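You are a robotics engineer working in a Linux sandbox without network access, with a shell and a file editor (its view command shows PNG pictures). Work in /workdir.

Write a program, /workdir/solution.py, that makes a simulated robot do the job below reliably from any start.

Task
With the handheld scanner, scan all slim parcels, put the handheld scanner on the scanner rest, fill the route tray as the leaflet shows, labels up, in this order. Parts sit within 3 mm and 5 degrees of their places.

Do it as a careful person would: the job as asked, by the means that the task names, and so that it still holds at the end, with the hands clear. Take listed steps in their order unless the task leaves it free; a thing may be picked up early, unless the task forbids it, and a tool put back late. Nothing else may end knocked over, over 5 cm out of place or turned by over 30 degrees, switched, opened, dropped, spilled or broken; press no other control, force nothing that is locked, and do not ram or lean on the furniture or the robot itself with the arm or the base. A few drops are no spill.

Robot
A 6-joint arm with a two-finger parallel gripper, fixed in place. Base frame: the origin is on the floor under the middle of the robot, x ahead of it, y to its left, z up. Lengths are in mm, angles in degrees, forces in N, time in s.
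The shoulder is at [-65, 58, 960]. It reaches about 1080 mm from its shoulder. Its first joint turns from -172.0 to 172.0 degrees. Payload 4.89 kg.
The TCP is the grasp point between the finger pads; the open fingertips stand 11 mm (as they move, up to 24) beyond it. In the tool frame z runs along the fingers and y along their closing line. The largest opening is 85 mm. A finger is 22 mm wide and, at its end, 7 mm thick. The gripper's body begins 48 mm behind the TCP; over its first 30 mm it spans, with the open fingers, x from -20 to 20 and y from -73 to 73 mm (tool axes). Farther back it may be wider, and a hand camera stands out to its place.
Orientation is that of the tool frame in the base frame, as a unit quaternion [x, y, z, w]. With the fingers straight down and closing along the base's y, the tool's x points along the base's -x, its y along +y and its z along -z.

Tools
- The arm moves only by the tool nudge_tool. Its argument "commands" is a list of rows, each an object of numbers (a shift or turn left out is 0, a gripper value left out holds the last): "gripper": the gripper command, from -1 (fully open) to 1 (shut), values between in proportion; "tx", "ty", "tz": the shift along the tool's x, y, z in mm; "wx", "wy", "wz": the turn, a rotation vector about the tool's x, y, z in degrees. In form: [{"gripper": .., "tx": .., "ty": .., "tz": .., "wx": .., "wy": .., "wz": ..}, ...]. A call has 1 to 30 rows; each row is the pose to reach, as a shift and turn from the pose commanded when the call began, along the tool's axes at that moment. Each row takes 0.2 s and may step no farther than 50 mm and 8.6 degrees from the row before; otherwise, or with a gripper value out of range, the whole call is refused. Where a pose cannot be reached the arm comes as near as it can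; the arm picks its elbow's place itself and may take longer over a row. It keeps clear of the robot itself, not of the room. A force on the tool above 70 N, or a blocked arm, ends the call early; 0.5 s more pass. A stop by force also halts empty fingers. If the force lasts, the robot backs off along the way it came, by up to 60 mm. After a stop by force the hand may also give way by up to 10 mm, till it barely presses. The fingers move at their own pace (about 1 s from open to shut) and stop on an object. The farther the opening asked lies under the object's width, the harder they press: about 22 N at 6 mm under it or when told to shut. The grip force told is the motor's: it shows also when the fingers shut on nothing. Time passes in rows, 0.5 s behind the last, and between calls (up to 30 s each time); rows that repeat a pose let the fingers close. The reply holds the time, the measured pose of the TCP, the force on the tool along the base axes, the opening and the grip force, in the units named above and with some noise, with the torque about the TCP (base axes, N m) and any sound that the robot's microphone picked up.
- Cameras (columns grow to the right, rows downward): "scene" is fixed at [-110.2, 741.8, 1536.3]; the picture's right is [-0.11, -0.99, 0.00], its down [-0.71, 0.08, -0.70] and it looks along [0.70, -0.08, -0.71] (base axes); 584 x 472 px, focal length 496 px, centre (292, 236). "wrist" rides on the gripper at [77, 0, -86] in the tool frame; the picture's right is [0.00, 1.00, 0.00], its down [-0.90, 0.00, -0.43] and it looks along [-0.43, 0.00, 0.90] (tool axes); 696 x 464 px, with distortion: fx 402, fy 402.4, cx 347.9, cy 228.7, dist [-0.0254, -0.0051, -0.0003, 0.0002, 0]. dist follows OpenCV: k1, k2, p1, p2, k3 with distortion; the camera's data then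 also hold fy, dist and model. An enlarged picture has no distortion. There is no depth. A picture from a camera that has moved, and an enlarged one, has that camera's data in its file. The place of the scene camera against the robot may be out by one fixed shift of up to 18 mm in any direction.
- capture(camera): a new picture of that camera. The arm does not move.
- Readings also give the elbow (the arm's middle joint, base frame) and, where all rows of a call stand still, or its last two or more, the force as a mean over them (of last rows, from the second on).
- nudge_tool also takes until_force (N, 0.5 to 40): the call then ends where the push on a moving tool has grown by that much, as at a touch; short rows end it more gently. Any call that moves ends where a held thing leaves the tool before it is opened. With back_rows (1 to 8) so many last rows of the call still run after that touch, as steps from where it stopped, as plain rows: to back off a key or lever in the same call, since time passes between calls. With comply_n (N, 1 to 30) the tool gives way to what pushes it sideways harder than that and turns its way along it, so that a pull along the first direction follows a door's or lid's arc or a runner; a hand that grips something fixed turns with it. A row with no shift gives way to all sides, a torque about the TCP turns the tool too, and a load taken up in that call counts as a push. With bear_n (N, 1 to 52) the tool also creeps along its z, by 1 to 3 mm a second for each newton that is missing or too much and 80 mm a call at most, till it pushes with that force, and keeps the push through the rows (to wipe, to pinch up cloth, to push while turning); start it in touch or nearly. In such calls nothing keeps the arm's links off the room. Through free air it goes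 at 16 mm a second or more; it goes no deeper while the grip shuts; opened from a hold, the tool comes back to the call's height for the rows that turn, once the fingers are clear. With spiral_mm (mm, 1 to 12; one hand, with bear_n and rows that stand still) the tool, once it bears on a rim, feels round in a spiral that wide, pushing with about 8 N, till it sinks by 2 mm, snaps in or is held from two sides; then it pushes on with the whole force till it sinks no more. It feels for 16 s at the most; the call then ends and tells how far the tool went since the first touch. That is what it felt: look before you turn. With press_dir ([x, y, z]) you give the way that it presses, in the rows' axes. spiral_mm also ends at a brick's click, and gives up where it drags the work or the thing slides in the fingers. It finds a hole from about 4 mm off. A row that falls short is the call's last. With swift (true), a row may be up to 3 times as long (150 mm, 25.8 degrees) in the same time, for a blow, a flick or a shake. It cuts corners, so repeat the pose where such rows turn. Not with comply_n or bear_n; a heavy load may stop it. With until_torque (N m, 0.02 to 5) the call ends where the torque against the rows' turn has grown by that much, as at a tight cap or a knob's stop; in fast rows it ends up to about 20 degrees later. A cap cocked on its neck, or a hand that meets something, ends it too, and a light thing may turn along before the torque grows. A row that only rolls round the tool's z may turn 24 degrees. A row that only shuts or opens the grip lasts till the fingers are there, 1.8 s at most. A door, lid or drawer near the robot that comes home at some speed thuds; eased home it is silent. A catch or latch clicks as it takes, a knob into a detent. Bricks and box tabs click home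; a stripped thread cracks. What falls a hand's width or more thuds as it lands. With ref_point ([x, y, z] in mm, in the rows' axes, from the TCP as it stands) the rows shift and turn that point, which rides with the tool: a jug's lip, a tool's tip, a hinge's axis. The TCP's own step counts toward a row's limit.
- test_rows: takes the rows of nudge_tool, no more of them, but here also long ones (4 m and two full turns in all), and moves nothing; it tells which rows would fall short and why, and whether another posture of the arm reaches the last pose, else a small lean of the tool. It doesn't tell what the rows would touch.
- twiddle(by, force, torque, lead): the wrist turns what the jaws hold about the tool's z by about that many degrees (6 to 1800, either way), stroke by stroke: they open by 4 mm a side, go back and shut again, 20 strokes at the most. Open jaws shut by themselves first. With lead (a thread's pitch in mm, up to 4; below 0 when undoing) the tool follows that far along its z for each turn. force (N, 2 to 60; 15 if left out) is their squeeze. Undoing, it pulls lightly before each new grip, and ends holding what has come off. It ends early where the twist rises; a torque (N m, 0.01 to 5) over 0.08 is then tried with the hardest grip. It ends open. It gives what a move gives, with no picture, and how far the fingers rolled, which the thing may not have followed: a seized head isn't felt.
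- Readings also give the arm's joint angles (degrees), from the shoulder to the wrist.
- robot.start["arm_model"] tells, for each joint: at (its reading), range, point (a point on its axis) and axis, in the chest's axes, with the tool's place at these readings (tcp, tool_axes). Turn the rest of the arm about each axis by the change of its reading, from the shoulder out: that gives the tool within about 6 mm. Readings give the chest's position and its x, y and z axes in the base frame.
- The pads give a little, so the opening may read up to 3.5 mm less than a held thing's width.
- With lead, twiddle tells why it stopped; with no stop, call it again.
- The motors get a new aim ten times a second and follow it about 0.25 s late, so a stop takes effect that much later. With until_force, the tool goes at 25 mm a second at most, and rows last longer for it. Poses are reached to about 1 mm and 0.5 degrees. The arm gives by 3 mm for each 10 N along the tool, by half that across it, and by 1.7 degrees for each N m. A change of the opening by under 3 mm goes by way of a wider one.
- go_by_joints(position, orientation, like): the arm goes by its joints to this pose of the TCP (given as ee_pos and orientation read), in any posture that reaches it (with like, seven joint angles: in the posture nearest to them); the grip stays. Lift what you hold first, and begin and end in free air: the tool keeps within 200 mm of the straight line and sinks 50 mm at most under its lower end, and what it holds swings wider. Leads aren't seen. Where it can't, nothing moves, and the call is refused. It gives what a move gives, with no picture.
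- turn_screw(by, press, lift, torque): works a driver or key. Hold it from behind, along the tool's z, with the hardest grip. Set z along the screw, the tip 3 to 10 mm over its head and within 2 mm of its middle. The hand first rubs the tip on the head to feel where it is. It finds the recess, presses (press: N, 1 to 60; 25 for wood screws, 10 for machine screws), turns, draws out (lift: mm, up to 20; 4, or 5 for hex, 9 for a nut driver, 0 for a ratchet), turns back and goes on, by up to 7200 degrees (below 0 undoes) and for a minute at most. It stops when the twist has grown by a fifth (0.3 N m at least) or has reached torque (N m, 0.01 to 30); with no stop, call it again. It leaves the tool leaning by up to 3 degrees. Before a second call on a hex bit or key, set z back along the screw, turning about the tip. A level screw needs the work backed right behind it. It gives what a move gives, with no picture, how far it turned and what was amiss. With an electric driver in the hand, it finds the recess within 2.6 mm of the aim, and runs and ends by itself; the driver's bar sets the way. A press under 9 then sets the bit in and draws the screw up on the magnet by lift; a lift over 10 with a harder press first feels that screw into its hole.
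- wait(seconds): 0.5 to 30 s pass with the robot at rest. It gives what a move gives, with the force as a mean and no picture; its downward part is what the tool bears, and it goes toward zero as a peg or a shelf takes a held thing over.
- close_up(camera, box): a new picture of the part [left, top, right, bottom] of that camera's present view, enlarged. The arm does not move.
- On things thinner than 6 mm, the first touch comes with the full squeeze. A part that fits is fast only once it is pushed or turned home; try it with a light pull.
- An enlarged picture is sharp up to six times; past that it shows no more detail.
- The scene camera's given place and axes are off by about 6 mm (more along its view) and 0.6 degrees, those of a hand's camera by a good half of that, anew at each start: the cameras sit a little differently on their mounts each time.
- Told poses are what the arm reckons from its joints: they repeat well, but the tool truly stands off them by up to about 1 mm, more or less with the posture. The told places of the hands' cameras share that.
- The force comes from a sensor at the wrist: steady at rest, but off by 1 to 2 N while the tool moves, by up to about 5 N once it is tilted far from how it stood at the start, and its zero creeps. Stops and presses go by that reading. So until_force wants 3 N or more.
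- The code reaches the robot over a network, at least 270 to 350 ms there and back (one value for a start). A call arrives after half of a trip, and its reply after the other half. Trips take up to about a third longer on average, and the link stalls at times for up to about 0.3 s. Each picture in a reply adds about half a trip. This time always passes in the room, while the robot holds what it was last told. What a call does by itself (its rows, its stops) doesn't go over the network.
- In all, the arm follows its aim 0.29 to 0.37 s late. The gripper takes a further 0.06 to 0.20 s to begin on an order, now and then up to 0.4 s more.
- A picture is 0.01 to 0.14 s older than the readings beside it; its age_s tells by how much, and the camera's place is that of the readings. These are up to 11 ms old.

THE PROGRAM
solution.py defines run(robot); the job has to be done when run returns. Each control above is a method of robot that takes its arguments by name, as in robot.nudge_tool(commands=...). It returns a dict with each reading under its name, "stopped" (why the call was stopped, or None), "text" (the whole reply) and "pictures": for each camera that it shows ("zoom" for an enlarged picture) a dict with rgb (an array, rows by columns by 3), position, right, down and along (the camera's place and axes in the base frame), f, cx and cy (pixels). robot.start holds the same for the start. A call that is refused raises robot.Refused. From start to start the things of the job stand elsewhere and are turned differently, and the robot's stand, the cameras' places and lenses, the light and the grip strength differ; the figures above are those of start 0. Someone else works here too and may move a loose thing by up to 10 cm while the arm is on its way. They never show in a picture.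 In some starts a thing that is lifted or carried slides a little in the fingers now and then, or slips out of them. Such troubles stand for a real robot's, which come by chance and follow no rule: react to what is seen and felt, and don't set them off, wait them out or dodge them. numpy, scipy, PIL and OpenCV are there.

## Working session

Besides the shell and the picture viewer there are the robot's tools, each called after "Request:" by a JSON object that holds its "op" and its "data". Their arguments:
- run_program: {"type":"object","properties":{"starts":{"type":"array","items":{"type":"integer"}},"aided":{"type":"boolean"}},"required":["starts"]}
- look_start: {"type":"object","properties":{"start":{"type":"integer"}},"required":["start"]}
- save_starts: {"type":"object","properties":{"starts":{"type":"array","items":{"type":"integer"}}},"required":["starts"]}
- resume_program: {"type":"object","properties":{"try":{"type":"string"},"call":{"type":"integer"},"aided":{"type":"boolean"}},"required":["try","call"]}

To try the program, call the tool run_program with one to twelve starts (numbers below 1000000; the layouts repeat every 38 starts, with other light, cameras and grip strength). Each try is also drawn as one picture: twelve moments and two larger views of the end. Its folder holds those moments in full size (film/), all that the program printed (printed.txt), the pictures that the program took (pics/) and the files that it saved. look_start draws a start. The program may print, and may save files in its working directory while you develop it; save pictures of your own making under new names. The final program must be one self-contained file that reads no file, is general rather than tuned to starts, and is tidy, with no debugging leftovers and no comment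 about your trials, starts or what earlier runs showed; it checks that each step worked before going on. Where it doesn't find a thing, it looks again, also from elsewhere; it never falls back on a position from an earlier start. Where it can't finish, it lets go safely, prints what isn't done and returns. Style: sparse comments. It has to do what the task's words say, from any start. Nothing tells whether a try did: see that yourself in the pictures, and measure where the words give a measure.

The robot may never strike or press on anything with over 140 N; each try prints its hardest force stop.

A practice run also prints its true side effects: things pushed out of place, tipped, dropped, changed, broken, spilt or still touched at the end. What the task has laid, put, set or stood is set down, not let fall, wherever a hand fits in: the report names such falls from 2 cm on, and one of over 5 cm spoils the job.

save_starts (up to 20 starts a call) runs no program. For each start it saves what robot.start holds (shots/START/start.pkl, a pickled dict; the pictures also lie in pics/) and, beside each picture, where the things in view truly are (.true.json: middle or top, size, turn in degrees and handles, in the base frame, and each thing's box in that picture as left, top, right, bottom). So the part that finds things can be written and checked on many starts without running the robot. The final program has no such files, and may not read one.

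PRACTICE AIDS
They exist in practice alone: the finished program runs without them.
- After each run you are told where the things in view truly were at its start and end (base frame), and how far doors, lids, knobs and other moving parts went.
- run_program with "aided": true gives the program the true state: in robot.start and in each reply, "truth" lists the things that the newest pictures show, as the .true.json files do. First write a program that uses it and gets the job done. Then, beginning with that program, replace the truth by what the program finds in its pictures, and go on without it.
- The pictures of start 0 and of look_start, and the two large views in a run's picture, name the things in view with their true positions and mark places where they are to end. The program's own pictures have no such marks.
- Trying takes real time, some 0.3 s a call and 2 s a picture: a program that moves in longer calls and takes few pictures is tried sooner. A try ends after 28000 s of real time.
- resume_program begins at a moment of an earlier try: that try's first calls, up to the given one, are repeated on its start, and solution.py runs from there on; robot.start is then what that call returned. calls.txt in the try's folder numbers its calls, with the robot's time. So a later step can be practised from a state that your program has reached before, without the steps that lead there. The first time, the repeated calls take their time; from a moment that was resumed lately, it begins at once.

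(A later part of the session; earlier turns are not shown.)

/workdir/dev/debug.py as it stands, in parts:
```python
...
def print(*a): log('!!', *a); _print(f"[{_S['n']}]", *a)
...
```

View /workdir/tmp/v.png

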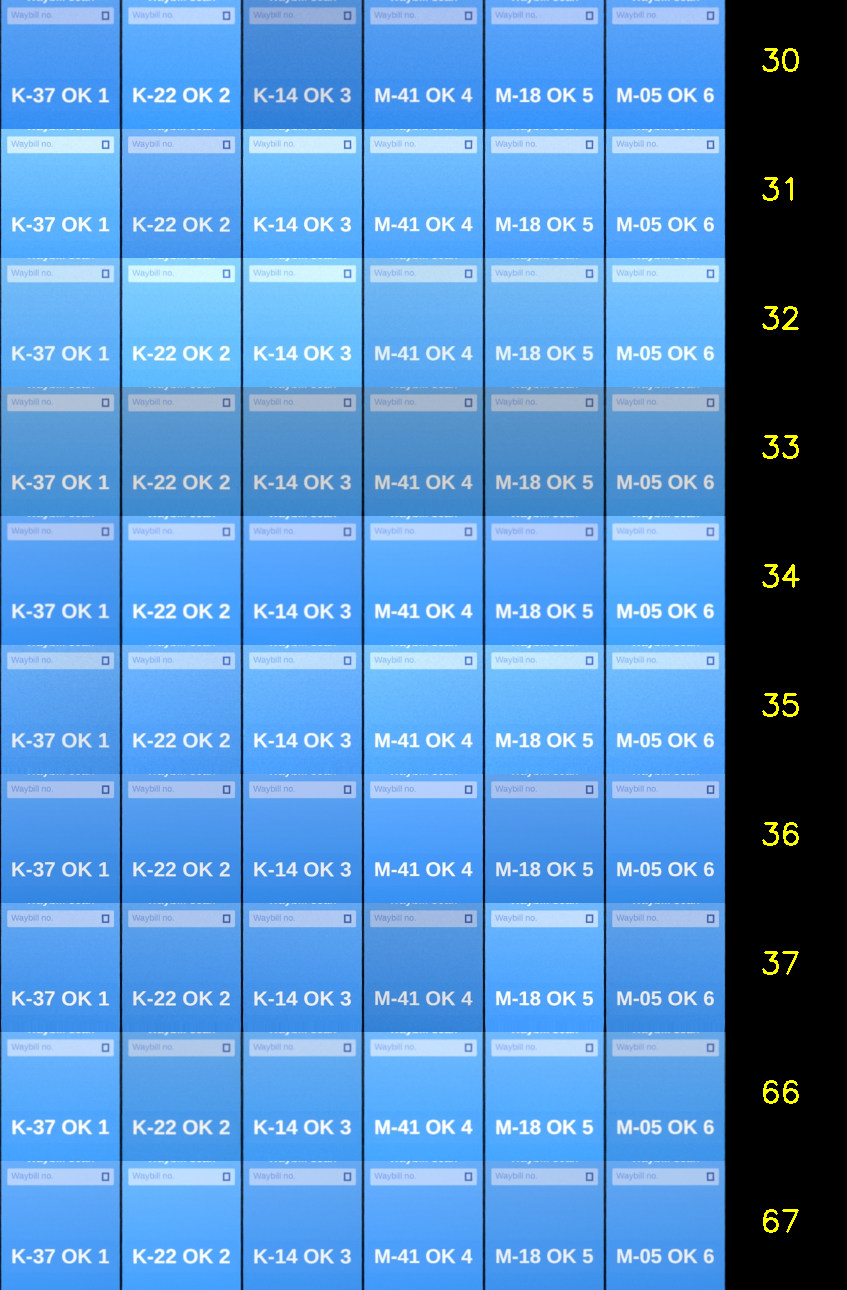

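View /workdir/tmp/v2.png

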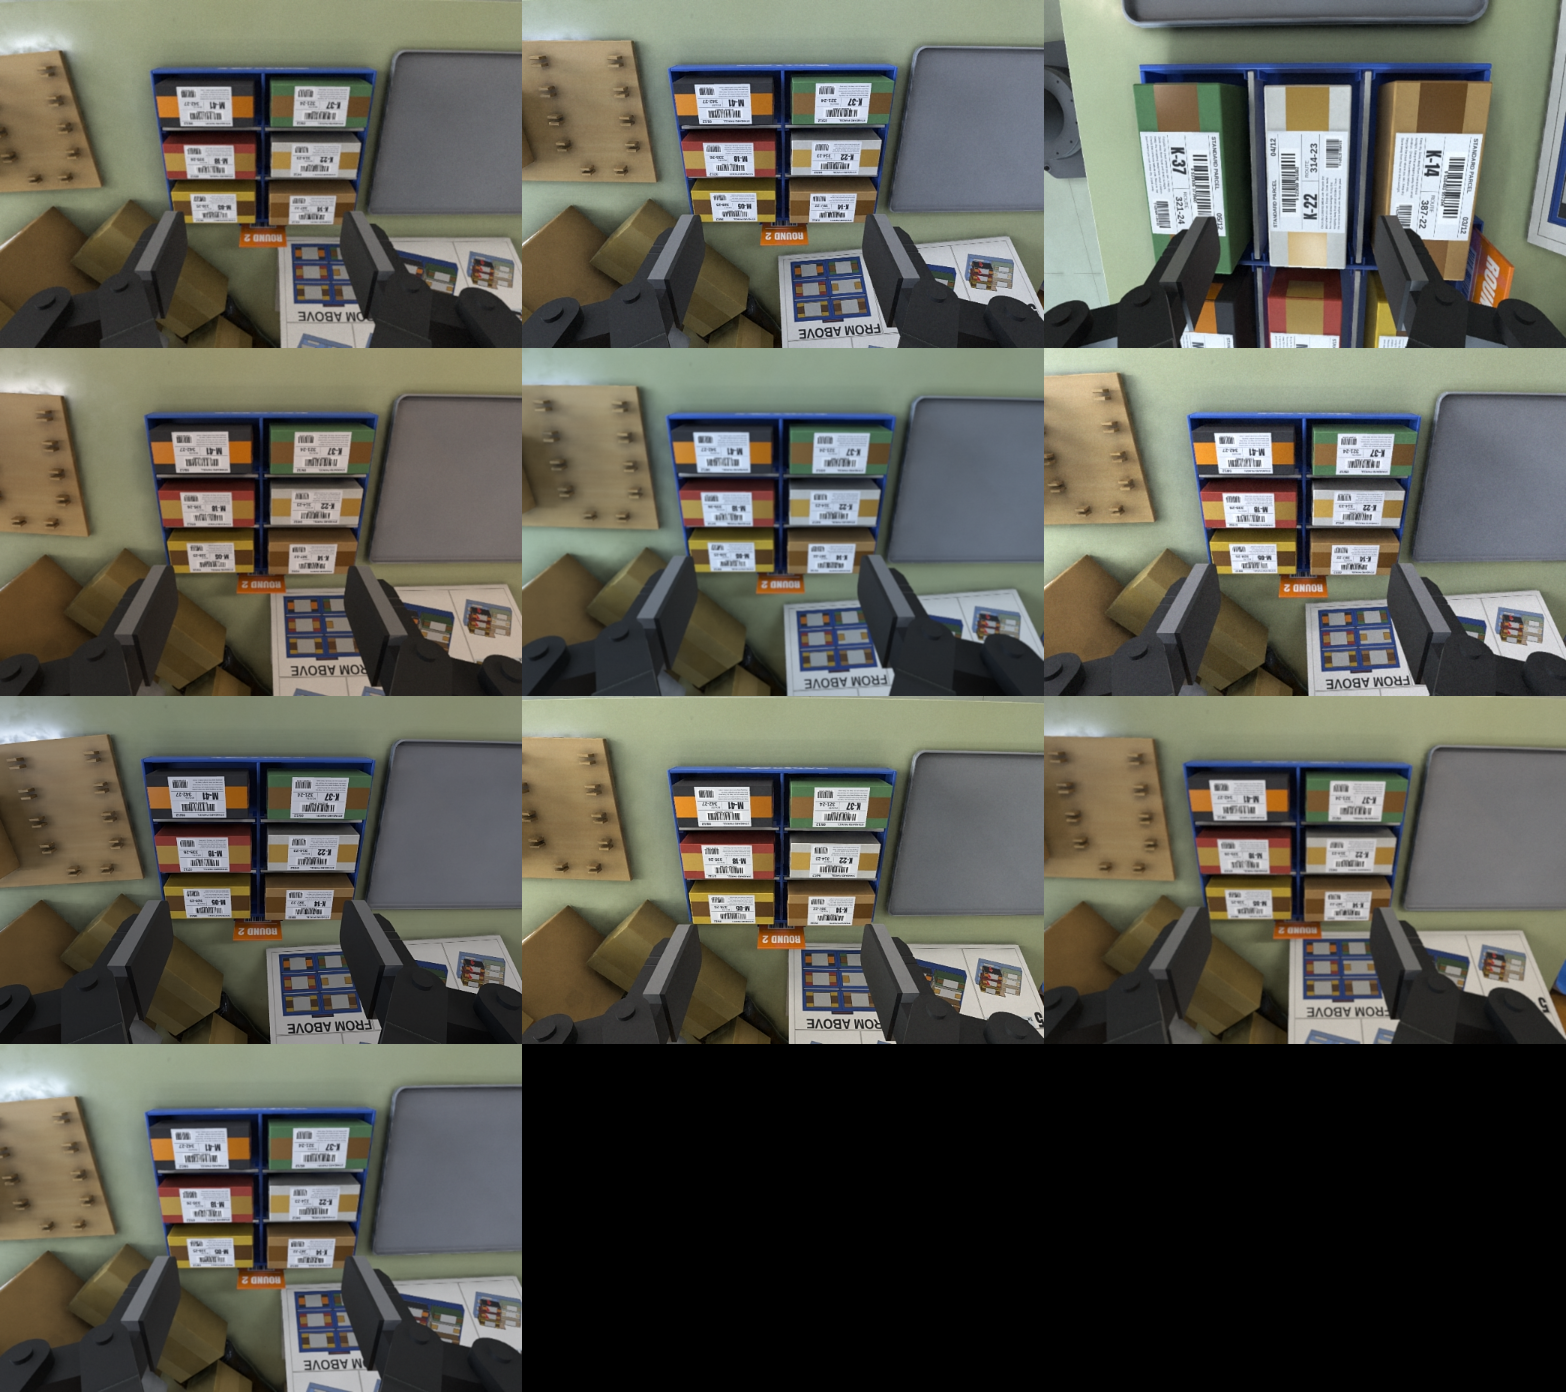

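```bash
cd /workdir && cat > tmp/meas.py <<'EOF'
import numpy as np
from scipy.optimize import least_squares
# order: K-14 K-22 K-37 M-05 M-18 M-41 | dividers LB LF RB RF | card | scanner, rest
E={30:"635 542 579 492 521 440 730 434 674 384 616 334 607 517 550 467 702 409 644 359 718 519 923 41 923 41",
31:"742 506 685 456 626 406 836 398 779 348 722 298 713 481 656 431 808 373 750 324 823 484 963 42 963 41",
32:"707 613 650 563 593 512 802 506 744 455 688 404 678 588 620 538 772 480 716 430 786 587 919 141 919 141",
33:"635 543 577 492 521 442 731 434 673 384 616 334 nan nan nan nan 702 409 646 358 716 517 902 25 901 25",
34:"706 543 649 493 592 443 801 436 745 385 687 335 677 518 621 468 772 410 715 359 787 518 920 81 920 81",
35:"671 578 614 527 557 478 767 470 710 420 652 369 642 552 585 502 738 444 681 394 754 553 911 83 911 82",
36:"707 472 649 422 593 372 802 364 745 313 688 263 678 446 621 396 773 339 716 287 788 446 939 29 938 30",
37:"600 506 543 456 486 406 695 399 638 348 580 298 571 482 514 432 666 374 609 323 683 483 841 10 841 10",
66:"707 614 649 563 592 512 801 506 744 455 687 404 677 588 620 538 772 480 716 430 786 587 927 154 925 154",
67:"601 507 544 457 486 407 696 399 640 348 582 298 571 482 515 431 667 374 609 324 682 482 871 30 871 29"}
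L=np.array([(-72,76),(-72,0),(-72,-76),(72,76),(72,0),(72,-76),(-72,38),(-72,-38),(72,38),(72,-38),(0,121)],float)
np.set_printoptions(precision=1,suppress=True,linewidth=200)
for s,t in E.items():
    P=np.array(t.split(),float).reshape(-1,2)
    def res(v):
        c,sn=np.cos(np.radians(v[2])),np.sin(np.radians(v[2])); R=np.array([[c,-sn],[sn,c]])
        return (P[:11]-v[:2])@R-L
    w=np.array([1]*6+[2]*4+[.3])[:,None]
    v=least_squares(lambda v:np.nan_to_num(res(v)*w).ravel(),[*P[:6].mean(0),-49],loss='soft_l1').x
    r=res(v); print(s,v,'parcels',np.hypot(*r[:6].T),'div',np.hypot(*r[6:10].T),'card',r[10],'scanner %.1f'%np.hypot(*(P[11]-P[12])))
EOF
python3 tmp/meas.py; for s in 31 32; do cat runs/051_start$s/printed.txt | cut -c1-120; done
```

```text
30 [625.8 437.9 -48.7] parcels [0.5 0.7 1.9 0.4 0.7 0.4] div [0.1 0.2 0.2 0.8] card [-0.1  1.8] scanner 0.0
31 [731.8 402.1 -48.8] parcels [0.6 0.7 1.2 0.4 0.3 0.2] div [0.3 0.3 0.2 1.3] card [-1.5  1.5] scanner 1.0
32 [696.8 509.  -48.6] parcels [0.8 0.8 1.2 1.  0.4 1. ] div [0.3 0.7 0.9 0.2] card [ 0.4 -2.5] scanner 0.0
33 [625.9 437.9 -48.5] parcels [0.8 1.2 0.5 0.6 0.5 0.7] div [nan nan 0.1 1.2] card [ 0.4 -1.1] scanner 1.0
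34 [696.4 438.9 -48.7] parcels [0.2 0.2 0.4 1.  1.1 0.4] div [0.3 0.7 0.5 0.8] card [ 0.4 -0.7] scanner 0.0
35 [661.6 473.2 -48.5] parcels [0.6 0.2 1.3 0.9 1.  0.4] div [0.4 0.4 0.5 0.2] card [1.5 1.1] scanner 1.0
36 [697.2 367.2 -48.6] parcels [0.7 1.  1.2 0.5 0.3 0.2] div [0.3 0.  0.7 1.1] card [ 1.  -0.8] scanner 1.4
37 [590.1 402.6 -48.7] parcels [0.9 0.8 0.8 0.5 0.6 0.6] div [0.3 0.4 0.5 0.4] card [0.9 1.9] scanner 0.0
66 [696.4 509.  -48.5] parcels [1.6 0.4 0.6 0.6 0.1 0.7] div [0.1 0.3 0.6 0.4] card [ 1.  -2.2] scanner 2.0
67 [590.8 402.7 -48.6] parcels [0.9 0.9 0.7 0.6 1.7 0.6] div [0.7 0.6 0.1 1.1] card [ 0.9 -0.2] scanner 1.0
scanner: the arm stopped short (stopped in row 21: the held thing left the tool; the commanded pose is now the measured 
divider 2: the arm stopped short (stopped in row 7: the held thing left the tool; the commanded pose is now the measured
divider 3: the arm stopped short (stopped in row 10: the held thing left the tool; the commanded pose is now the measure
route card: the arm stopped short (stopped in row 13: the held thing left the tool; the commanded pose is now the measur
route card: no grip is within reach
route card: the arm stopped short (stopped in row 13: the held thing left the tool; the commanded pose is now the measur
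divider 2: the arm stopped short (stopped in row 7: the held thing left the tool; the commanded pose is now the measured
```

Request:
{"op": "run_program", "data": {"starts": [500,501,502,503,504,505,506,507,508,509,510,511]}}

```text
start 500: the program ran to its end; ended at 923 s after 465 calls; force stops 0; side effects: none; picture: runs/052_start500/film.png
truly, at the start (base frame, mm): handheld scanner middle [885.0, 38.0, 820.0], turned -55.0 degrees; scanner rest top [885.0, 38.0, 810.0], turned -55.0 degrees; slim parcel middle [386.0, 567.0, 783.0], turned -46.0 degrees; slim parcel middle [414.0, 794.0, 780.0], turned -51.0 degrees; slim parcel middle [450.0, 623.0, 785.0], turned 129.0 degrees; slim parcel middle [285.0, 681.0, 781.0], turned -52.0 degrees; slim parcel middle [515.0, 680.0, 782.0], turned -47.0 degrees; slim parcel middle [350.0, 737.0, 784.0], turned 134.0 degrees; white divider middle [746.0, 124.0, 774.0], turned -55.0 degrees; white divider middle [779.0, 147.0, 774.0], turned -55.0 degrees; white divider middle [812.0, 170.0, 774.0], turned -55.0 degrees; white divider middle [844.0, 193.0, 774.0], turned -55.0 degrees; orange route card middle [877.0, 216.0, 796.0], turned -55.0 degrees; front scan key middle [837.0, 3.0, 829.0], slid to -0.0 (shut 0.0, open 1.0); left scan key middle [873.0, 75.0, 820.0], slid to -0.0 (shut 0.0, open 1.0)
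truly, at the end (base frame, mm): handheld scanner middle [885.0, 39.0, 820.0], turned -55.0 degrees; scanner rest top [885.0, 38.0, 810.0], turned -55.0 degrees; slim parcel middle [636.0, 543.0, 785.0], turned -49.0 degrees; slim parcel middle [578.0, 493.0, 782.0], turned -48.0 degrees; slim parcel middle [522.0, 442.0, 787.0], turned -49.0 degrees; slim parcel middle [731.0, 435.0, 783.0], turned -49.0 degrees; slim parcel middle [674.0, 383.0, 784.0], turned -49.0 degrees; slim parcel middle [617.0, 334.0, 786.0], turned -49.0 degrees; white divider middle [607.0, 517.0, 771.0], turned -49.0 degrees; white divider middle [550.0, 467.0, 771.0], turned -48.0 degrees; white divider middle [702.0, 409.0, 771.0], turned -49.0 degrees; white divider middle [645.0, 358.0, 771.0], turned -49.0 degrees; orange route card middle [717.0, 519.0, 799.0], turned -49.0 degrees; front scan key middle [837.0, 5.0, 829.0], slid to -0.0 (shut 0.0, open 1.0); left scan key middle [874.0, 76.0, 820.0], slid to -0.0 (shut 0.0, open 1.0); wooden parts stand middle [847.0, 121.0, 780.0], turned -55.0 degrees
truly, parts that move: front scan key slides from 0 (shut) to 1 (open) mm: -0 at the start, -0 to -0 on the way, -0 at the end; left scan key slides from 0 (shut) to 1 (open) mm: -0 at the start, -0 to 1.3 on the way, -0 at the end; right scan key slides from 0 (shut) to 1 (open) mm: -0 at the start, -0 to 1.3 on the way, -0 at the end; scanner power key slides from 0 (shut) to 1 (open) mm: -0 at the start, -0 to -0 on the way, -0 at the end

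start 501: the program ran to its end; ended at 923 s after 467 calls; force stops 0; side effects: none; picture: runs/052_start501/film.png
truly, at the start (base frame, mm): handheld scanner middle [883.0, 95.0, 820.0], turned -59.0 degrees; scanner rest top [883.0, 95.0, 810.0], turned -59.0 degrees; slim parcel middle [421.0, 602.0, 783.0], turned -46.0 degrees; slim parcel middle [450.0, 829.0, 780.0], turned -51.0 degrees; slim parcel middle [486.0, 658.0, 785.0], turned 129.0 degrees; slim parcel middle [321.0, 716.0, 781.0], turned -52.0 degrees; slim parcel middle [550.0, 715.0, 782.0], turned -47.0 degrees; slim parcel middle [385.0, 773.0, 784.0], turned 134.0 degrees; white divider middle [752.0, 191.0, 774.0], turned -59.0 degrees; white divider middle [786.0, 211.0, 774.0], turned -59.0 degrees; white divider middle [820.0, 232.0, 774.0], turned -59.0 degrees; white divider middle [854.0, 253.0, 774.0], turned -59.0 degrees; orange route card middle [889.0, 274.0, 796.0], turned -59.0 degrees
truly, at the end (base frame, mm): handheld scanner middle [884.0, 96.0, 820.0], turned -59.0 degrees; scanner rest top [884.0, 95.0, 810.0], turned -59.0 degrees; slim parcel middle [672.0, 578.0, 785.0], turned -49.0 degrees; slim parcel middle [614.0, 528.0, 782.0], turned -49.0 degrees; slim parcel middle [558.0, 478.0, 787.0], turned -49.0 degrees; slim parcel middle [766.0, 471.0, 783.0], turned -49.0 degrees; slim parcel middle [709.0, 420.0, 784.0], turned -49.0 degrees; slim parcel middle [652.0, 369.0, 786.0], turned -48.0 degrees; white divider middle [641.0, 553.0, 771.0], turned -49.0 degrees; white divider middle [585.0, 503.0, 771.0], turned -49.0 degrees; white divider middle [738.0, 444.0, 771.0], turned -49.0 degrees; white divider middle [681.0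, 394.0, 771.0], turned -49.0 degrees; orange route card middle [752.0, 554.0, 799.0], turned -49.0 degrees; front scan key middle [833.0, 65.0, 829.0], slid to -0.0 (shut 0.0, open 1.0); left scan key middle [875.0, 134.0, 820.0], slid to -0.0 (shut 0.0, open 1.0); right scan key middle [913.0, 70.0, 820.0], slid to -0.0 (shut 0.0, open 1.0)
truly, parts that move: front scan key slides from 0 (shut) to 1 (open) mm: -0 at the start, -0 to -0 on the way, -0 at the end; left scan key slides from 0 (shut) to 1 (open) mm: -0 at the start, -0 to 1.2 on the way, -0 at the end; right scan key slides from 0 (shut) to 1 (open) mm: -0 at the start, -0 to 1.2 on the way, -0 at the end; scanner power key slides from 0 (shut) to 1 (open) mm: -0 at the start, -0 to -0 on the way, -0 at the end

start 502: the program ran to its end; ended at 1014 s after 508 calls; force stops 0; side effects: none; picture: runs/052_start502/film.png
truly, at the start (base frame, mm): handheld scanner middle [853.0, 126.0, 820.0], turned -54.0 degrees; scanner rest top [853.0, 127.0, 810.0], turned -54.0 degrees; slim parcel middle [350.0, 672.0, 783.0], turned -46.0 degrees; slim parcel middle [379.0, 900.0, 780.0], turned -51.0 degrees; slim parcel middle [415.0, 729.0, 785.0], turned 129.0 degrees; slim parcel middle [250.0, 787.0, 781.0], turned -52.0 degrees; slim parcel middle [480.0, 786.0, 782.0], turned -47.0 degrees; slim parcel middle [315.0, 843.0, 784.0], turned 134.0 degrees; white divider middle [713.0, 210.0, 774.0], turned -54.0 degrees; white divider middle [745.0, 234.0, 774.0], turned -54.0 degrees; white divider middle [778.0, 258.0, 774.0], turned -54.0 degrees; white divider middle [810.0, 281.0, 774.0], turned -54.0 degrees; orange route card middle [842.0, 305.0, 796.0],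 turned -54.0 degrees; blue route tray middle [594.0, 547.0, 768.0], turned -49.0 degrees; grey inbound tray middle [365.0, 786.0, 756.0], turned -49.0 degrees
truly, at the end (base frame, mm): handheld scanner middle [851.0, 127.0, 820.0], turned -54.0 degrees; scanner rest top [852.0, 126.0, 810.0], turned -53.0 degrees; slim parcel middle [601.0, 648.0, 785.0], turned -49.0 degrees; slim parcel middle [543.0, 598.0, 782.0], turned -49.0 degrees; slim parcel middle [485.0, 548.0, 787.0], turned -49.0 degrees; slim parcel middle [695.0, 539.0, 783.0], turned -49.0 degrees; slim parcel middle [638.0, 489.0, 784.0], turned -49.0 degrees; slim parcel middle [581.0, 439.0, 786.0], turned -49.0 degrees; white divider middle [572.0, 624.0, 771.0], turned -49.0 degrees; white divider middle [515.0, 572.0, 771.0], turned -49.0 degrees; white divider middle [667.0, 515.0, 771.0], turned -49.0 degrees; white divider middle [609.0, 465.0, 771.0], turned -49.0 degrees; orange route card middle [681.0, 623.0, 799.0], turned -49.0 degrees; front scan key middle [803.0, 92.0, 829.0], slid to -0.0 (shut 0.0, open 1.0); left scan key middle [838.0, 165.0, 820.0], slid to -0.0 (shut 0.0, open 1.0); wooden parts stand middle [813.0, 209.0, 780.0], turned -53.0 degrees
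truly, parts that move: left scan key slides from 0 (shut) to 1 (open) mm: -0 at the start, -0 to 1.3 on the way, -0 at the end; front scan key slides from 0 (shut) to 1 (open) mm: -0 at the start, -0 to -0 on the way, -0 at the end; right scan key slides from 0 (shut) to 1 (open) mm: -0 at the start, -0 to 1.3 on the way, -0 at the end; scanner power key slides from 0 (shut) to 1 (open) mm: -0 at the start, -0 to -0 on the way, -0 at the end
scanner: the arm stopped short (stopped in row 7: the held thing left the tool; the commanded pose is now the measured one)

start 503: the program ran to its end; ended at 973 s after 505 calls; force stops 0; side effects: none; picture: runs/052_start503/film.png
truly, at the start (base frame, mm): handheld scanner middle [798.0, 184.0, 820.0], turned -51.0 degrees; scanner rest top [798.0, 185.0, 810.0], turned -51.0 degrees; slim parcel middle [350.0, 672.0, 783.0], turned -46.0 degrees; slim parcel middle [379.0, 900.0, 780.0], turned -51.0 degrees; slim parcel middle [415.0, 729.0, 785.0], turned 129.0 degrees; slim parcel middle [250.0, 787.0, 781.0], turned -52.0 degrees; slim parcel middle [480.0, 786.0, 782.0], turned -47.0 degrees; slim parcel middle [315.0, 843.0, 784.0], turned 134.0 degrees; white divider middle [654.0, 262.0, 774.0], turned -51.0 degrees; white divider middle [686.0, 287.0, 774.0], turned -51.0 degrees; white divider middle [717.0, 312.0, 774.0], turned -51.0 degrees; white divider middle [748.0, 337.0, 774.0], turned -51.0 degrees; orange route card middle [779.0, 362.0, 796.0], turned -51.0 degrees; front scan key middle [752.0, 147.0, 829.0], slid to -0.0 (shut 0.0, open 1.0); left scan key middle [783.0, 221.0, 820.0], slid to -0.0 (shut 0.0, open 1.0); wooden parts stand middle [754.0, 265.0,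 780.0], turned -51.0 degrees
truly, at the end (base frame, mm): handheld scanner middle [798.0, 185.0, 820.0], turned -51.0 degrees; scanner rest top [798.0, 185.0, 810.0], turned -51.0 degrees; slim parcel middle [600.0, 649.0, 785.0], turned -48.0 degrees; slim parcel middle [542.0, 598.0, 782.0], turned -49.0 degrees; slim parcel middle [485.0, 548.0, 787.0], turned -49.0 degrees; slim parcel middle [694.0, 541.0, 783.0], turned -48.0 degrees; slim parcel middle [638.0, 490.0, 784.0], turned -49.0 degrees; slim parcel middle [580.0, 440.0, 786.0], turned -49.0 degrees; white divider middle [572.0, 624.0, 771.0], turned -49.0 degrees; white divider middle [514.0, 573.0, 771.0], turned -49.0 degrees; white divider middle [666.0, 515.0, 771.0], turned -48.0 degrees; white divider middle [610.0, 465.0, 771.0], turned -49.0 degrees; orange route card middle [681.0, 624.0, 799.0], turned -49.0 degrees; front scan key middle [752.0, 148.0, 829.0], slid to -0.0 (shut 0.0, open 1.0); left scan key middle [784.0, 222.0, 820.0], slid to -0.0 (shut 0.0, open 1.0); wooden parts stand middle [754.0, 266.0, 780.0], turned -51.0 degrees
truly, parts that move: front scan key slides from 0 (shut) to 1 (open) mm: -0 at the start, -0 to -0 on the way, -0 at the end; left scan key slides from 0 (shut) to 1 (open) mm: -0 at the start, -0 to 1.3 on the way, -0 at the end; right scan key slides from 0 (shut) to 1 (open) mm: -0 at the start, -0 to 1.3 on the way, -0 at the end; scanner power key slides from 0 (shut) to 1 (open) mm: -0 at the start, -0 to -0 on the way, -0 at the end
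parcel K-14: the arm stopped short (stopped in row 8: the held thing left the tool; the commanded pose is now the measured one)

start 504: the program ran to its end; ended at 1124 s after 557 calls; force stops 0; side effects: none; picture: runs/052_start504/film.png
truly, at the start (base frame, mm): handheld scanner middle [895.0, 185.0, 820.0], turned -48.0 degrees; scanner rest top [895.0, 186.0, 810.0], turned -48.0 degrees; slim parcel middle [421.0, 672.0, 783.0], turned -46.0 degrees; slim parcel middle [450.0, 900.0, 780.0], turned -51.0 degrees; slim parcel middle [486.0, 729.0, 785.0], turned 129.0 degrees; slim parcel middle [321.0, 787.0, 781.0], turned -52.0 degrees; slim parcel middle [550.0, 786.0, 782.0], turned -47.0 degrees; slim parcel middle [385.0, 843.0, 784.0], turned 134.0 degrees; white divider middle [747.0, 254.0, 774.0], turned -48.0 degrees; white divider middle [777.0, 281.0, 774.0], turned -48.0 degrees; white divider middle [807.0, 308.0, 774.0], turned -48.0 degrees; white divider middle [836.0, 335.0, 774.0], turned -48.0 degrees; orange route card middle [866.0, 362.0, 796.0], turned -48.0 degrees
truly, at the end (base frame, mm): handheld scanner middle [896.0, 187.0, 820.0], turned -48.0 degrees; scanner rest top [895.0, 186.0, 810.0], turned -48.0 degrees; slim parcel middle [672.0, 649.0, 785.0], turned -49.0 degrees; slim parcel middle [614.0, 599.0, 782.0], turned -49.0 degrees; slim parcel middle [557.0, 548.0, 787.0], turned -49.0 degrees; slim parcel middle [767.0, 541.0, 783.0], turned -49.0 degrees; slim parcel middle [709.0, 491.0, 784.0], turned -49.0 degrees; slim parcel middle [653.0, 440.0, 786.0], turned -49.0 degrees; white divider middle [642.0, 623.0, 771.0], turned -49.0 degrees; white divider middle [585.0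, 573.0, 771.0], turned -49.0 degrees; white divider middle [737.0, 515.0, 771.0], turned -49.0 degrees; white divider middle [680.0, 466.0, 771.0], turned -49.0 degrees; orange route card middle [752.0, 625.0, 799.0], turned -49.0 degrees; front scan key middle [852.0, 147.0, 829.0], slid to -0.0 (shut 0.0, open 1.0); left scan key middle [880.0, 223.0, 820.0], slid to -0.0 (shut 0.0, open 1.0); wooden parts stand middle [847.0, 264.0, 780.0], turned -48.0 degrees
truly, parts that move: front scan key slides from 0 (shut) to 1 (open) mm: -0 at the start, -0 to -0 on the way, -0 at the end; left scan key slides from 0 (shut) to 1 (open) mm: -0 at the start, -0 to 1.3 on the way, -0 at the end; right scan key slides from 0 (shut) to 1 (open) mm: -0 at the start, -0 to 1.3 on the way, -0 at the end; scanner power key slides from 0 (shut) to 1 (open) mm: -0 at the start, -0 to -0 on the way, -0 at the end
scanner: the arm stopped short (stopped in row 8: the held thing left the tool; the commanded pose is now the measured one)
parcel M-05: the arm stopped short (stopped in row 8: the held thing left the tool; the commanded pose is now the measured one)

start 505: the program ran to its end; ended at 933 s after 450 calls; force stops 0; side effects: none; picture: runs/052_start505/film.png
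truly, at the start (base frame, mm): handheld scanner middle [857.0, 56.0, 820.0], turned -54.0 degrees; scanner rest top [857.0, 57.0, 810.0], turned -54.0 degrees; slim parcel middle [386.0, 566.0, 783.0], turned -46.0 degrees; slim parcel middle [415.0, 794.0, 780.0], turned -51.0 degrees; slim parcel middle [450.0, 623.0, 785.0], turned 129.0 degrees; slim parcel middle [285.0, 681.0, 781.0], turned -52.0 degrees; slim parcel middle [515.0, 680.0, 782.0], turned -47.0 degrees; slim parcel middle [350.0, 737.0, 784.0], turned 134.0 degrees; white divider middle [718.0, 141.0, 774.0], turned -54.0 degrees; white divider middle [750.0, 165.0, 774.0], turned -54.0 degrees; white divider middle [782.0, 188.0, 774.0], turned -54.0 degrees; white divider middle [815.0, 212.0, 774.0], turned -54.0 degrees; orange route card middle [847.0, 235.0, 796.0], turned -54.0 degrees; grey inbound tray middle [400.0, 680.0, 756.0], turned -49.0 degrees
truly, at the end (base frame, mm): handheld scanner middle [857.0, 58.0, 820.0], turned -54.0 degrees; scanner rest top [857.0, 57.0, 810.0], turned -54.0 degrees; slim parcel middle [637.0, 542.0, 785.0], turned -49.0 degrees; slim parcel middle [579.0, 492.0, 782.0], turned -49.0 degrees; slim parcel middle [523.0, 441.0, 787.0], turned -49.0 degrees; slim parcel middle [732.0, 435.0, 783.0], turned -49.0 degrees; slim parcel middle [675.0, 384.0, 784.0], turned -49.0 degrees; slim parcel middle [617.0, 334.0, 786.0], turned -49.0 degrees; white divider middle [607.0, 517.0, 771.0], turned -49.0 degrees; white divider middle [550.0, 466.0, 771.0], turned -49.0 degrees; white divider middle [702.0, 409.0, 771.0], turned -49.0 degrees; white divider middle [645.0, 358.0, 771.0], turned -49.0 degrees; orange route card middle [716.0, 518.0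, 799.0], turned -49.0 degrees; front scan key middle [810.0, 23.0, 829.0], slid to -0.0 (shut 0.0, open 1.0); left scan key middle [845.0, 95.0, 820.0], slid to -0.0 (shut 0.0, open 1.0); wooden parts stand middle [818.0, 140.0, 780.0], turned -54.0 degrees
truly, parts that move: front scan key slides from 0 (shut) to 1 (open) mm: -0 at the start, -0 to -0 on the way, -0 at the end; left scan key slides from 0 (shut) to 1 (open) mm: -0 at the start, -0 to 1.3 on the way, -0 at the end; right scan key slides from 0 (shut) to 1 (open) mm: -0 at the start, -0 to 1.3 on the way, -0 at the end; scanner power key slides from 0 (shut) to 1 (open) mm: -0 at the start, -0 to -0 on the way, -0 at the end

start 506: the program ran to its end; ended at 1048 s after 523 calls; force stops 0; side effects: none; picture: runs/052_start506/film.png
truly, at the start (base frame, mm): handheld scanner middle [903.0, 192.0, 820.0], turned -46.0 degrees; scanner rest top [903.0, 192.0, 810.0], turned -46.0 degrees; slim parcel middle [367.0, 625.0, 779.0], turned 132.0 degrees; slim parcel middle [450.0, 900.0, 780.0], turned -51.0 degrees; slim parcel middle [466.0, 709.0, 785.0], turned -60.0 degrees; slim parcel middle [320.0, 787.0, 781.0], turned -52.0 degrees; slim parcel middle [550.0, 786.0, 782.0], turned -47.0 degrees; slim parcel middle [385.0, 844.0, 784.0], turned 134.0 degrees; white divider middle [753.0, 256.0, 774.0], turned -46.0 degrees; white divider middle [782.0, 284.0, 774.0], turned -46.0 degrees; white divider middle [810.0, 312.0, 774.0], turned -46.0 degrees; white divider middle [839.0, 339.0, 774.0], turned -46.0 degrees; orange route card middle [868.0, 367.0, 796.0], turned -46.0 degrees; front scan key middle [860.0, 151.0, 829.0], slid to -0.0 (shut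 0.0, open 1.0); wooden parts stand middle [852.0, 268.0, 780.0], turned -46.0 degrees
truly, at the end (base frame, mm): handheld scanner middle [903.0, 192.0, 820.0], turned -46.0 degrees; scanner rest top [903.0, 192.0, 810.0], turned -46.0 degrees; slim parcel middle [671.0, 649.0, 785.0], turned -48.0 degrees; slim parcel middle [615.0, 597.0, 782.0], turned 131.0 degrees; slim parcel middle [557.0, 548.0, 787.0], turned -48.0 degrees; slim parcel middle [767.0, 541.0, 783.0], turned -49.0 degrees; slim parcel middle [709.0, 490.0, 784.0], turned -49.0 degrees; slim parcel middle [652.0, 439.0, 786.0], turned -49.0 degrees; white divider middle [642.0, 623.0, 771.0], turned -48.0 degrees; white divider middle [585.0, 574.0, 771.0], turned -49.0 degrees; white divider middle [737.0, 516.0, 771.0], turned -49.0 degrees; white divider middle [681.0, 465.0, 771.0], turned -48.0 degrees; orange route card middle [751.0, 622.0, 799.0], turned -49.0 degrees; front scan key middle [861.0, 151.0, 829.0], slid to -0.0 (shut 0.0, open 1.0); left scan key middle [886.0, 227.0, 820.0], slid to -0.0 (shut 0.0, open 1.0); wooden parts stand middle [853.0, 269.0, 780.0], turned -46.0 degrees
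truly, parts that move: front scan key slides from 0 (shut) to 1 (open) mm: -0 at the start, -0 to -0 on the way, -0 at the end; left scan key slides from 0 (shut) to 1 (open) mm: -0 at the start, -0 to 1.2 on the way, -0 at the end; right scan key slides from 0 (shut) to 1 (open) mm: -0 at the start, -0 to 1.2 on the way, -0 at the end; scanner power key slides from 0 (shut) to 1 (open) mm: -0 at the start, -0 to -0 on the way, -0 at the end
scanner: the arm stopped short (stopped in row 6: the held thing left the tool; the commanded pose is now the measured one)
divider 1: the arm stopped short (stopped in row 8: the held thing left the tool; the commanded pose is now the measured one)
parcel M-05: the fingers did not get round it

start 507: the program ran to its end; ended at 954 s after 476 calls; force stops 0; side effects: none; picture: runs/052_start507/film.png
truly, at the start (base frame, mm): handheld scanner middle [816.0, 129.0, 820.0], turned -49.0 degrees; scanner rest top [816.0, 129.0, 810.0], turned -49.0 degrees; slim parcel middle [350.0, 602.0, 783.0], turned -46.0 degrees; slim parcel middle [379.0, 830.0, 780.0], turned -51.0 degrees; slim parcel middle [415.0, 659.0, 785.0], turned 129.0 degrees; slim parcel middle [250.0, 716.0, 781.0], turned -52.0 degrees; slim parcel middle [479.0, 715.0, 782.0], turned -47.0 degrees; slim parcel middle [314.0, 773.0, 784.0], turned 134.0 degrees; white divider middle [670.0, 200.0, 774.0], turned -49.0 degrees; white divider middle [700.0, 227.0, 774.0], turned -49.0 degrees; white divider middle [730.0, 253.0, 774.0], turned -49.0 degrees; white divider middle [760.0, 280.0, 774.0], turned -49.0 degrees; orange route card middle [790.0, 306.0, 796.0], turned -49.0 degrees; front scan key middle [772.0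, 90.0, 829.0], slid to -0.0 (shut 0.0, open 1.0); left scan key middle [801.0, 165.0, 820.0], slid to -0.0 (shut 0.0, open 1.0); wooden parts stand middle [770.0, 208.0, 780.0], turned -49.0 degrees
truly, at the end (base frame, mm): handheld scanner middle [817.0, 130.0, 820.0], turned -48.0 degrees; scanner rest top [816.0, 129.0, 810.0], turned -48.0 degrees; slim parcel middle [601.0, 577.0, 785.0], turned -49.0 degrees; slim parcel middle [544.0, 528.0, 782.0], turned -49.0 degrees; slim parcel middle [487.0, 477.0, 787.0], turned -49.0 degrees; slim parcel middle [696.0, 470.0, 783.0], turned -49.0 degrees; slim parcel middle [638.0, 420.0, 784.0], turned -49.0 degrees; slim parcel middle [581.0, 369.0, 786.0], turned -49.0 degrees; white divider middle [572.0, 553.0, 771.0], turned -49.0 degrees; white divider middle [514.0, 503.0, 771.0], turned -49.0 degrees; white divider middle [667.0, 445.0, 771.0], turned -49.0 degrees; white divider middle [610.0, 394.0, 771.0], turned -49.0 degrees; orange route card middle [683.0, 554.0, 800.0], turned -49.0 degrees; front scan key middle [773.0, 90.0, 829.0], slid to -0.0 (shut 0.0, open 1.0); left scan key middle [801.0, 165.0, 820.0], slid to -0.0 (shut 0.0, open 1.0); wooden parts stand middle [769.0, 208.0, 780.0], turned -48.0 degrees
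truly, parts that move: front scan key slides from 0 (shut) to 1 (open) mm: -0 at the start, -0 to -0 on the way, -0 at the end; left scan key slides from 0 (shut) to 1 (open) mm: -0 at the start, -0 to 1.3 on the way, -0 at the end; right scan key slides from 0 (shut) to 1 (open) mm: -0 at the start, -0 to 1.3 on the way, -0 at the end; scanner power key slides from 0 (shut) to 1 (open) mm: -0 at the start, -0 to -0 on the way, -0 at the end
parcel M-05: the fingers did not get round it

start 508: the program ran to its end; ended at 948 s after 470 calls; force stops 0; side effects: none; picture: runs/052_start508/film.png
truly, at the start (base frame, mm): handheld scanner middle [962.0, 34.0, 820.0], turned -49.0 degrees; scanner rest top [962.0, 35.0, 810.0], turned -49.0 degrees; slim parcel middle [456.0, 566.0, 783.0], turned -46.0 degrees; slim parcel middle [485.0, 794.0, 780.0], turned -51.0 degrees; slim parcel middle [521.0, 623.0, 785.0], turned 129.0 degrees; slim parcel middle [356.0, 681.0, 781.0], turned -52.0 degrees; slim parcel middle [586.0, 680.0, 782.0], turned -47.0 degrees; slim parcel middle [421.0, 737.0, 784.0], turned 134.0 degrees; white divider middle [816.0, 106.0, 774.0], turned -49.0 degrees; white divider middle [846.0, 133.0, 774.0], turned -49.0 degrees; white divider middle [876.0, 159.0, 774.0], turned -49.0 degrees; white divider middle [906.0, 185.0, 774.0], turned -49.0 degrees; orange route card middle [936.0, 211.0, 796.0], turned -49.0 degrees; blue route tray middle [700.0, 441.0, 768.0], turned -49.0 degrees
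truly, at the end (base frame, mm): handheld scanner middle [962.0, 35.0, 820.0], turned -49.0 degrees; scanner rest top [962.0, 35.0, 810.0], turned -49.0 degrees; slim parcel middle [708.0, 542.0, 785.0], turned -49.0 degrees; slim parcel middle [650.0, 490.0, 782.0], turned -49.0 degrees; slim parcel middle [594.0, 440.0, 787.0], turned -49.0 degrees; slim parcel middle [802.0, 434.0, 783.0], turned -49.0 degrees; slim parcel middle [744.0, 384.0, 784.0], turned -49.0 degrees; slim parcel middle [687.0, 333.0, 786.0], turned -49.0 degrees; white divider middle [678.0, 516.0, 771.0], turned -48.0 degrees; white divider middle [621.0, 467.0, 771.0], turned -49.0 degrees; white divider middle [773.0, 408.0, 771.0], turned -49.0 degrees; white divider middle [715.0, 359.0, 771.0], turned -49.0 degrees; orange route card middle [787.0, 518.0, 799.0], turned -49.0 degrees; front scan key middle [918.0, -4.0, 829.0], slid to -0.0 (shut 0.0, open 1.0); left scan key middle [946.0, 71.0, 820.0], slid to -0.0 (shut 0.0, open 1.0); wooden parts stand middle [915.0, 114.0, 780.0], turned -49.0 degrees
truly, parts that move: front scan key slides from 0 (shut) to 1 (open) mm: -0 at the start, -0 to -0 on the way, -0 at the end; left scan key slides from 0 (shut) to 1 (open) mm: -0 at the start, -0 to 1.3 on the way, -0 at the end; right scan key slides from 0 (shut) to 1 (open) mm: -0 at the start, -0 to 1.3 on the way, -0 at the end; scanner power key slides from 0 (shut) to 1 (open) mm: -0 at the start, -0 to -0 on the way, -0 at the end

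start 509: the program ran to its end; ended at 1192 s after 586 calls; force stops 0; side effects: none; picture: runs/052_start509/film.png
truly, at the start (base frame, mm): handheld scanner middle [921.0, 121.0, 820.0], turned -54.0 degrees; scanner rest top [921.0, 122.0, 810.0], turned -54.0 degrees; slim parcel middle [456.0, 637.0, 783.0], turned -46.0 degrees; slim parcel middle [485.0, 865.0, 780.0], turned -51.0 degrees; slim parcel middle [521.0, 694.0, 785.0], turned 129.0 degrees; slim parcel middle [356.0, 751.0, 781.0], turned -52.0 degrees; slim parcel middle [586.0, 751.0, 782.0], turned -47.0 degrees; slim parcel middle [421.0, 808.0, 784.0], turned 134.0 degrees; white divider middle [782.0, 206.0, 774.0], turned -54.0 degrees; white divider middle [814.0, 229.0, 774.0], turned -54.0 degrees; white divider middle [846.0, 253.0, 774.0], turned -54.0 degrees; white divider middle [879.0, 276.0, 774.0], turned -54.0 degrees; orange route card middle [911.0, 300.0, 796.0], turned -54.0 degrees
truly, at the end (base frame, mm): handheld scanner middle [920.0, 122.0, 820.0], turned -54.0 degrees; scanner rest top [921.0, 122.0, 810.0], turned -54.0 degrees; slim parcel middle [707.0, 613.0, 785.0], turned -49.0 degrees; slim parcel middle [649.0, 561.0, 782.0], turned -49.0 degrees; slim parcel middle [592.0, 513.0, 787.0], turned -49.0 degrees; slim parcel middle [803.0, 503.0, 783.0], turned -49.0 degrees; slim parcel middle [745.0, 454.0, 784.0], turned -49.0 degrees; slim parcel middle [688.0, 404.0, 786.0], turned -48.0 degrees; white divider middle [678.0, 588.0, 771.0], turned -49.0 degrees; white divider middle [621.0, 538.0, 771.0], turned -49.0 degrees; white divider middle [773.0, 480.0, 771.0], turned -49.0 degrees; white divider middle [715.0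, 429.0, 771.0], turned -49.0 degrees; orange route card middle [787.0, 586.0, 799.0], turned -49.0 degrees; front scan key middle [873.0, 87.0, 829.0], slid to -0.0 (shut 0.0, open 1.0); left scan key middle [908.0, 159.0, 820.0], slid to -0.0 (shut 0.0, open 1.0); wooden parts stand middle [882.0, 204.0, 780.0], turned -54.0 degrees
truly, parts that move: front scan key slides from 0 (shut) to 1 (open) mm: -0 at the start, -0 to -0 on the way, -0 at the end; left scan key slides from 0 (shut) to 1 (open) mm: -0 at the start, -0 to 1.2 on the way, -0 at the end; right scan key slides from 0 (shut) to 1 (open) mm: -0 at the start, -0 to 1.2 on the way, -0 at the end; scanner power key slides from 0 (shut) to 1 (open) mm: -0 at the start, -0 to -0 on the way, -0 at the end
scanner: the arm stopped short (stopped in row 12: the held thing left the tool; the commanded pose is now the measured one)
scanner: the arm stopped short (stopped in row 6: the held thing left the tool; the commanded pose is now the measured one)

start 510: the program ran to its end; ended at 1074 s after 548 calls; force stops 0; side effects: none; picture: runs/052_start510/film.png
truly, at the start (base frame, mm): handheld scanner middle [792.0, 72.0, 820.0], turned -49.0 degrees; scanner rest top [792.0, 73.0, 810.0], turned -49.0 degrees; slim parcel middle [315.0, 567.0, 783.0], turned -46.0 degrees; slim parcel middle [344.0, 794.0, 780.0], turned -51.0 degrees; slim parcel middle [379.0, 623.0, 785.0], turned 129.0 degrees; slim parcel middle [233.0, 682.0, 781.0], turned 138.0 degrees; slim parcel middle [444.0, 680.0, 782.0], turned -47.0 degrees; slim parcel middle [279.0, 737.0, 784.0], turned 134.0 degrees; white divider middle [645.0, 144.0, 774.0], turned -49.0 degrees; white divider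 middle [675.0, 170.0, 774.0], turned -49.0 degrees; white divider middle [705.0, 197.0, 774.0], turned -49.0 degrees; white divider middle [735.0, 223.0, 774.0], turned -49.0 degrees; orange route card middle [765.0, 249.0, 796.0], turned -49.0 degrees; front scan key middle [747.0, 33.0, 829.0], slid to -0.0 (shut 0.0, open 1.0)
truly, at the end (base frame, mm): handheld scanner middle [791.0, 72.0, 820.0], turned -48.0 degrees; scanner rest top [791.0, 72.0, 810.0], turned -48.0 degrees; slim parcel middle [565.0, 542.0, 785.0], turned -49.0 degrees; slim parcel middle [508.0, 492.0, 782.0], turned -49.0 degrees; slim parcel middle [451.0, 442.0, 787.0], turned -49.0 degrees; slim parcel middle [660.0, 435.0, 783.0], turned -49.0 degrees; slim parcel middle [602.0, 384.0, 784.0], turned -49.0 degrees; slim parcel middle [545.0, 334.0, 786.0], turned -49.0 degrees; white divider middle [536.0, 517.0, 771.0], turned -49.0 degrees; white divider middle [479.0, 467.0, 771.0], turned -49.0 degrees; white divider middle [631.0, 409.0, 771.0], turned -49.0 degrees; white divider middle [574.0, 359.0, 771.0], turned -49.0 degrees; orange route card middle [646.0, 517.0, 799.0], turned -48.0 degrees; front scan key middle [747.0, 33.0, 829.0], slid to -0.0 (shut 0.0, open 1.0); left scan key middle [775.0, 108.0, 820.0], slid to -0.0 (shut 0.0, open 1.0); wooden parts stand middle [745.0, 151.0, 780.0], turned -48.0 degrees
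truly, parts that move: front scan key slides from 0 (shut) to 1 (open) mm: -0 at the start, -0 to -0 on the way, -0 at the end; left scan key slides from 0 (shut) to 1 (open) mm: -0 at the start, -0 to 1.2 on the way, -0 at the end; right scan key slides from 0 (shut) to 1 (open) mm: -0 at the start, -0 to 1.2 on the way, -0 at the end; scanner power key slides from 0 (shut) to 1 (open) mm: -0 at the start, -0 to -0 on the way, -0 at the end
scanner: the arm stopped short (stopped in row 6: the held thing left the tool; the commanded pose is now the measured one)
divider 3: the arm stopped short (stopped in row 7: the held thing left the tool; the commanded pose is now the measured one)
parcel M-41: the fingers did not get round it
parcel M-41: the fingers did not get round it
parcel M-05: the arm stopped short (stopped in row 8: the held thing left the tool; the commanded pose is now the measured one)

start 511: the program ran to its end; ended at 1381 s after 681 calls; force stops 0; side effects: none; picture: runs/052_start511/film.png
truly, at the start (base frame, mm): handheld scanner middle [805.0, 118.0, 820.0], turned -49.0 degrees; scanner rest top [805.0, 119.0, 810.0], turned -49.0 degrees; slim parcel middle [350.0, 602.0, 783.0], turned -46.0 degrees; slim parcel middle [379.0, 829.0, 780.0], turned -51.0 degrees; slim parcel middle [415.0, 658.0, 785.0], turned 129.0 degrees; slim parcel middle [250.0, 716.0, 781.0], turned -52.0 degrees; slim parcel middle [480.0, 715.0, 782.0], turned -47.0 degrees; slim parcel middle [315.0, 773.0, 784.0], turned 134.0 degrees; white divider middle [660.0, 191.0, 774.0], turned -49.0 degrees; white divider middle [690.0, 217.0, 774.0], turned -49.0 degrees; white divider middle [720.0, 243.0, 774.0], turned -49.0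 degrees; white divider middle [751.0, 269.0, 774.0], turned -49.0 degrees; orange route card middle [781.0, 296.0, 796.0], turned -49.0 degrees
truly, at the end (base frame, mm): handheld scanner middle [805.0, 119.0, 820.0], turned -49.0 degrees; scanner rest top [805.0, 118.0, 810.0], turned -49.0 degrees; slim parcel middle [599.0, 576.0, 785.0], turned -49.0 degrees; slim parcel middle [542.0, 525.0, 782.0], turned -49.0 degrees; slim parcel middle [484.0, 476.0, 787.0], turned -49.0 degrees; slim parcel middle [694.0, 468.0, 783.0], turned -49.0 degrees; slim parcel middle [637.0, 418.0, 784.0], turned -49.0 degrees; slim parcel middle [579.0, 368.0, 786.0], turned -49.0 degrees; white divider middle [571.0, 551.0, 771.0], turned -49.0 degrees; white divider middle [513.0, 502.0, 771.0], turned -49.0 degrees; white divider middle [665.0, 443.0, 771.0], turned -49.0 degrees; white divider middle [608.0, 392.0, 771.0], turned -49.0 degrees; orange route card middle [681.0, 551.0, 799.0], turned -49.0 degrees; front scan key middle [761.0, 80.0, 829.0], slid to -0.0 (shut 0.0, open 1.0); left scan key middle [790.0, 155.0, 820.0], slid to -0.0 (shut 0.0, open 1.0); right scan key middle [839.0, 99.0, 820.0], slid to -0.0 (shut 0.0, open 1.0)
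truly, parts that move: front scan key slides from 0 (shut) to 1 (open) mm: -0 at the start, -0 to -0 on the way, -0 at the end; right scan key slides from 0 (shut) to 1 (open) mm: -0 at the start, -0 to 1.2 on the way, -0 at the end; left scan key slides from 0 (shut) to 1 (open) mm: -0 at the start, -0 to 1.2 on the way, -0 at the end; scanner power key slides from 0 (shut) to 1 (open) mm: -0 at the start, -0 to -0 on the way, -0 at the end
scanner: the arm stopped short (stopped in row 6: the held thing left the tool; the commanded pose is now the measured one)
scanner: the arm stopped short (stopped in row 13: the held thing left the tool; the commanded pose is now the measured one)
scanner: the arm stopped short (stopped in row 8: the held thing left the tool; the commanded pose is now the measured one)
divider 2: the arm stopped short (stopped in row 16: the held thing left the tool; the commanded pose is now the measured one)
divider 4: the arm stopped short (stopped in row 7: the held thing left the tool; the commanded pose is now the measured one)
parcel M-18: the arm stopped short (stopped in row 8: the held thing left the tool; the commanded pose is now the measured one)
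```

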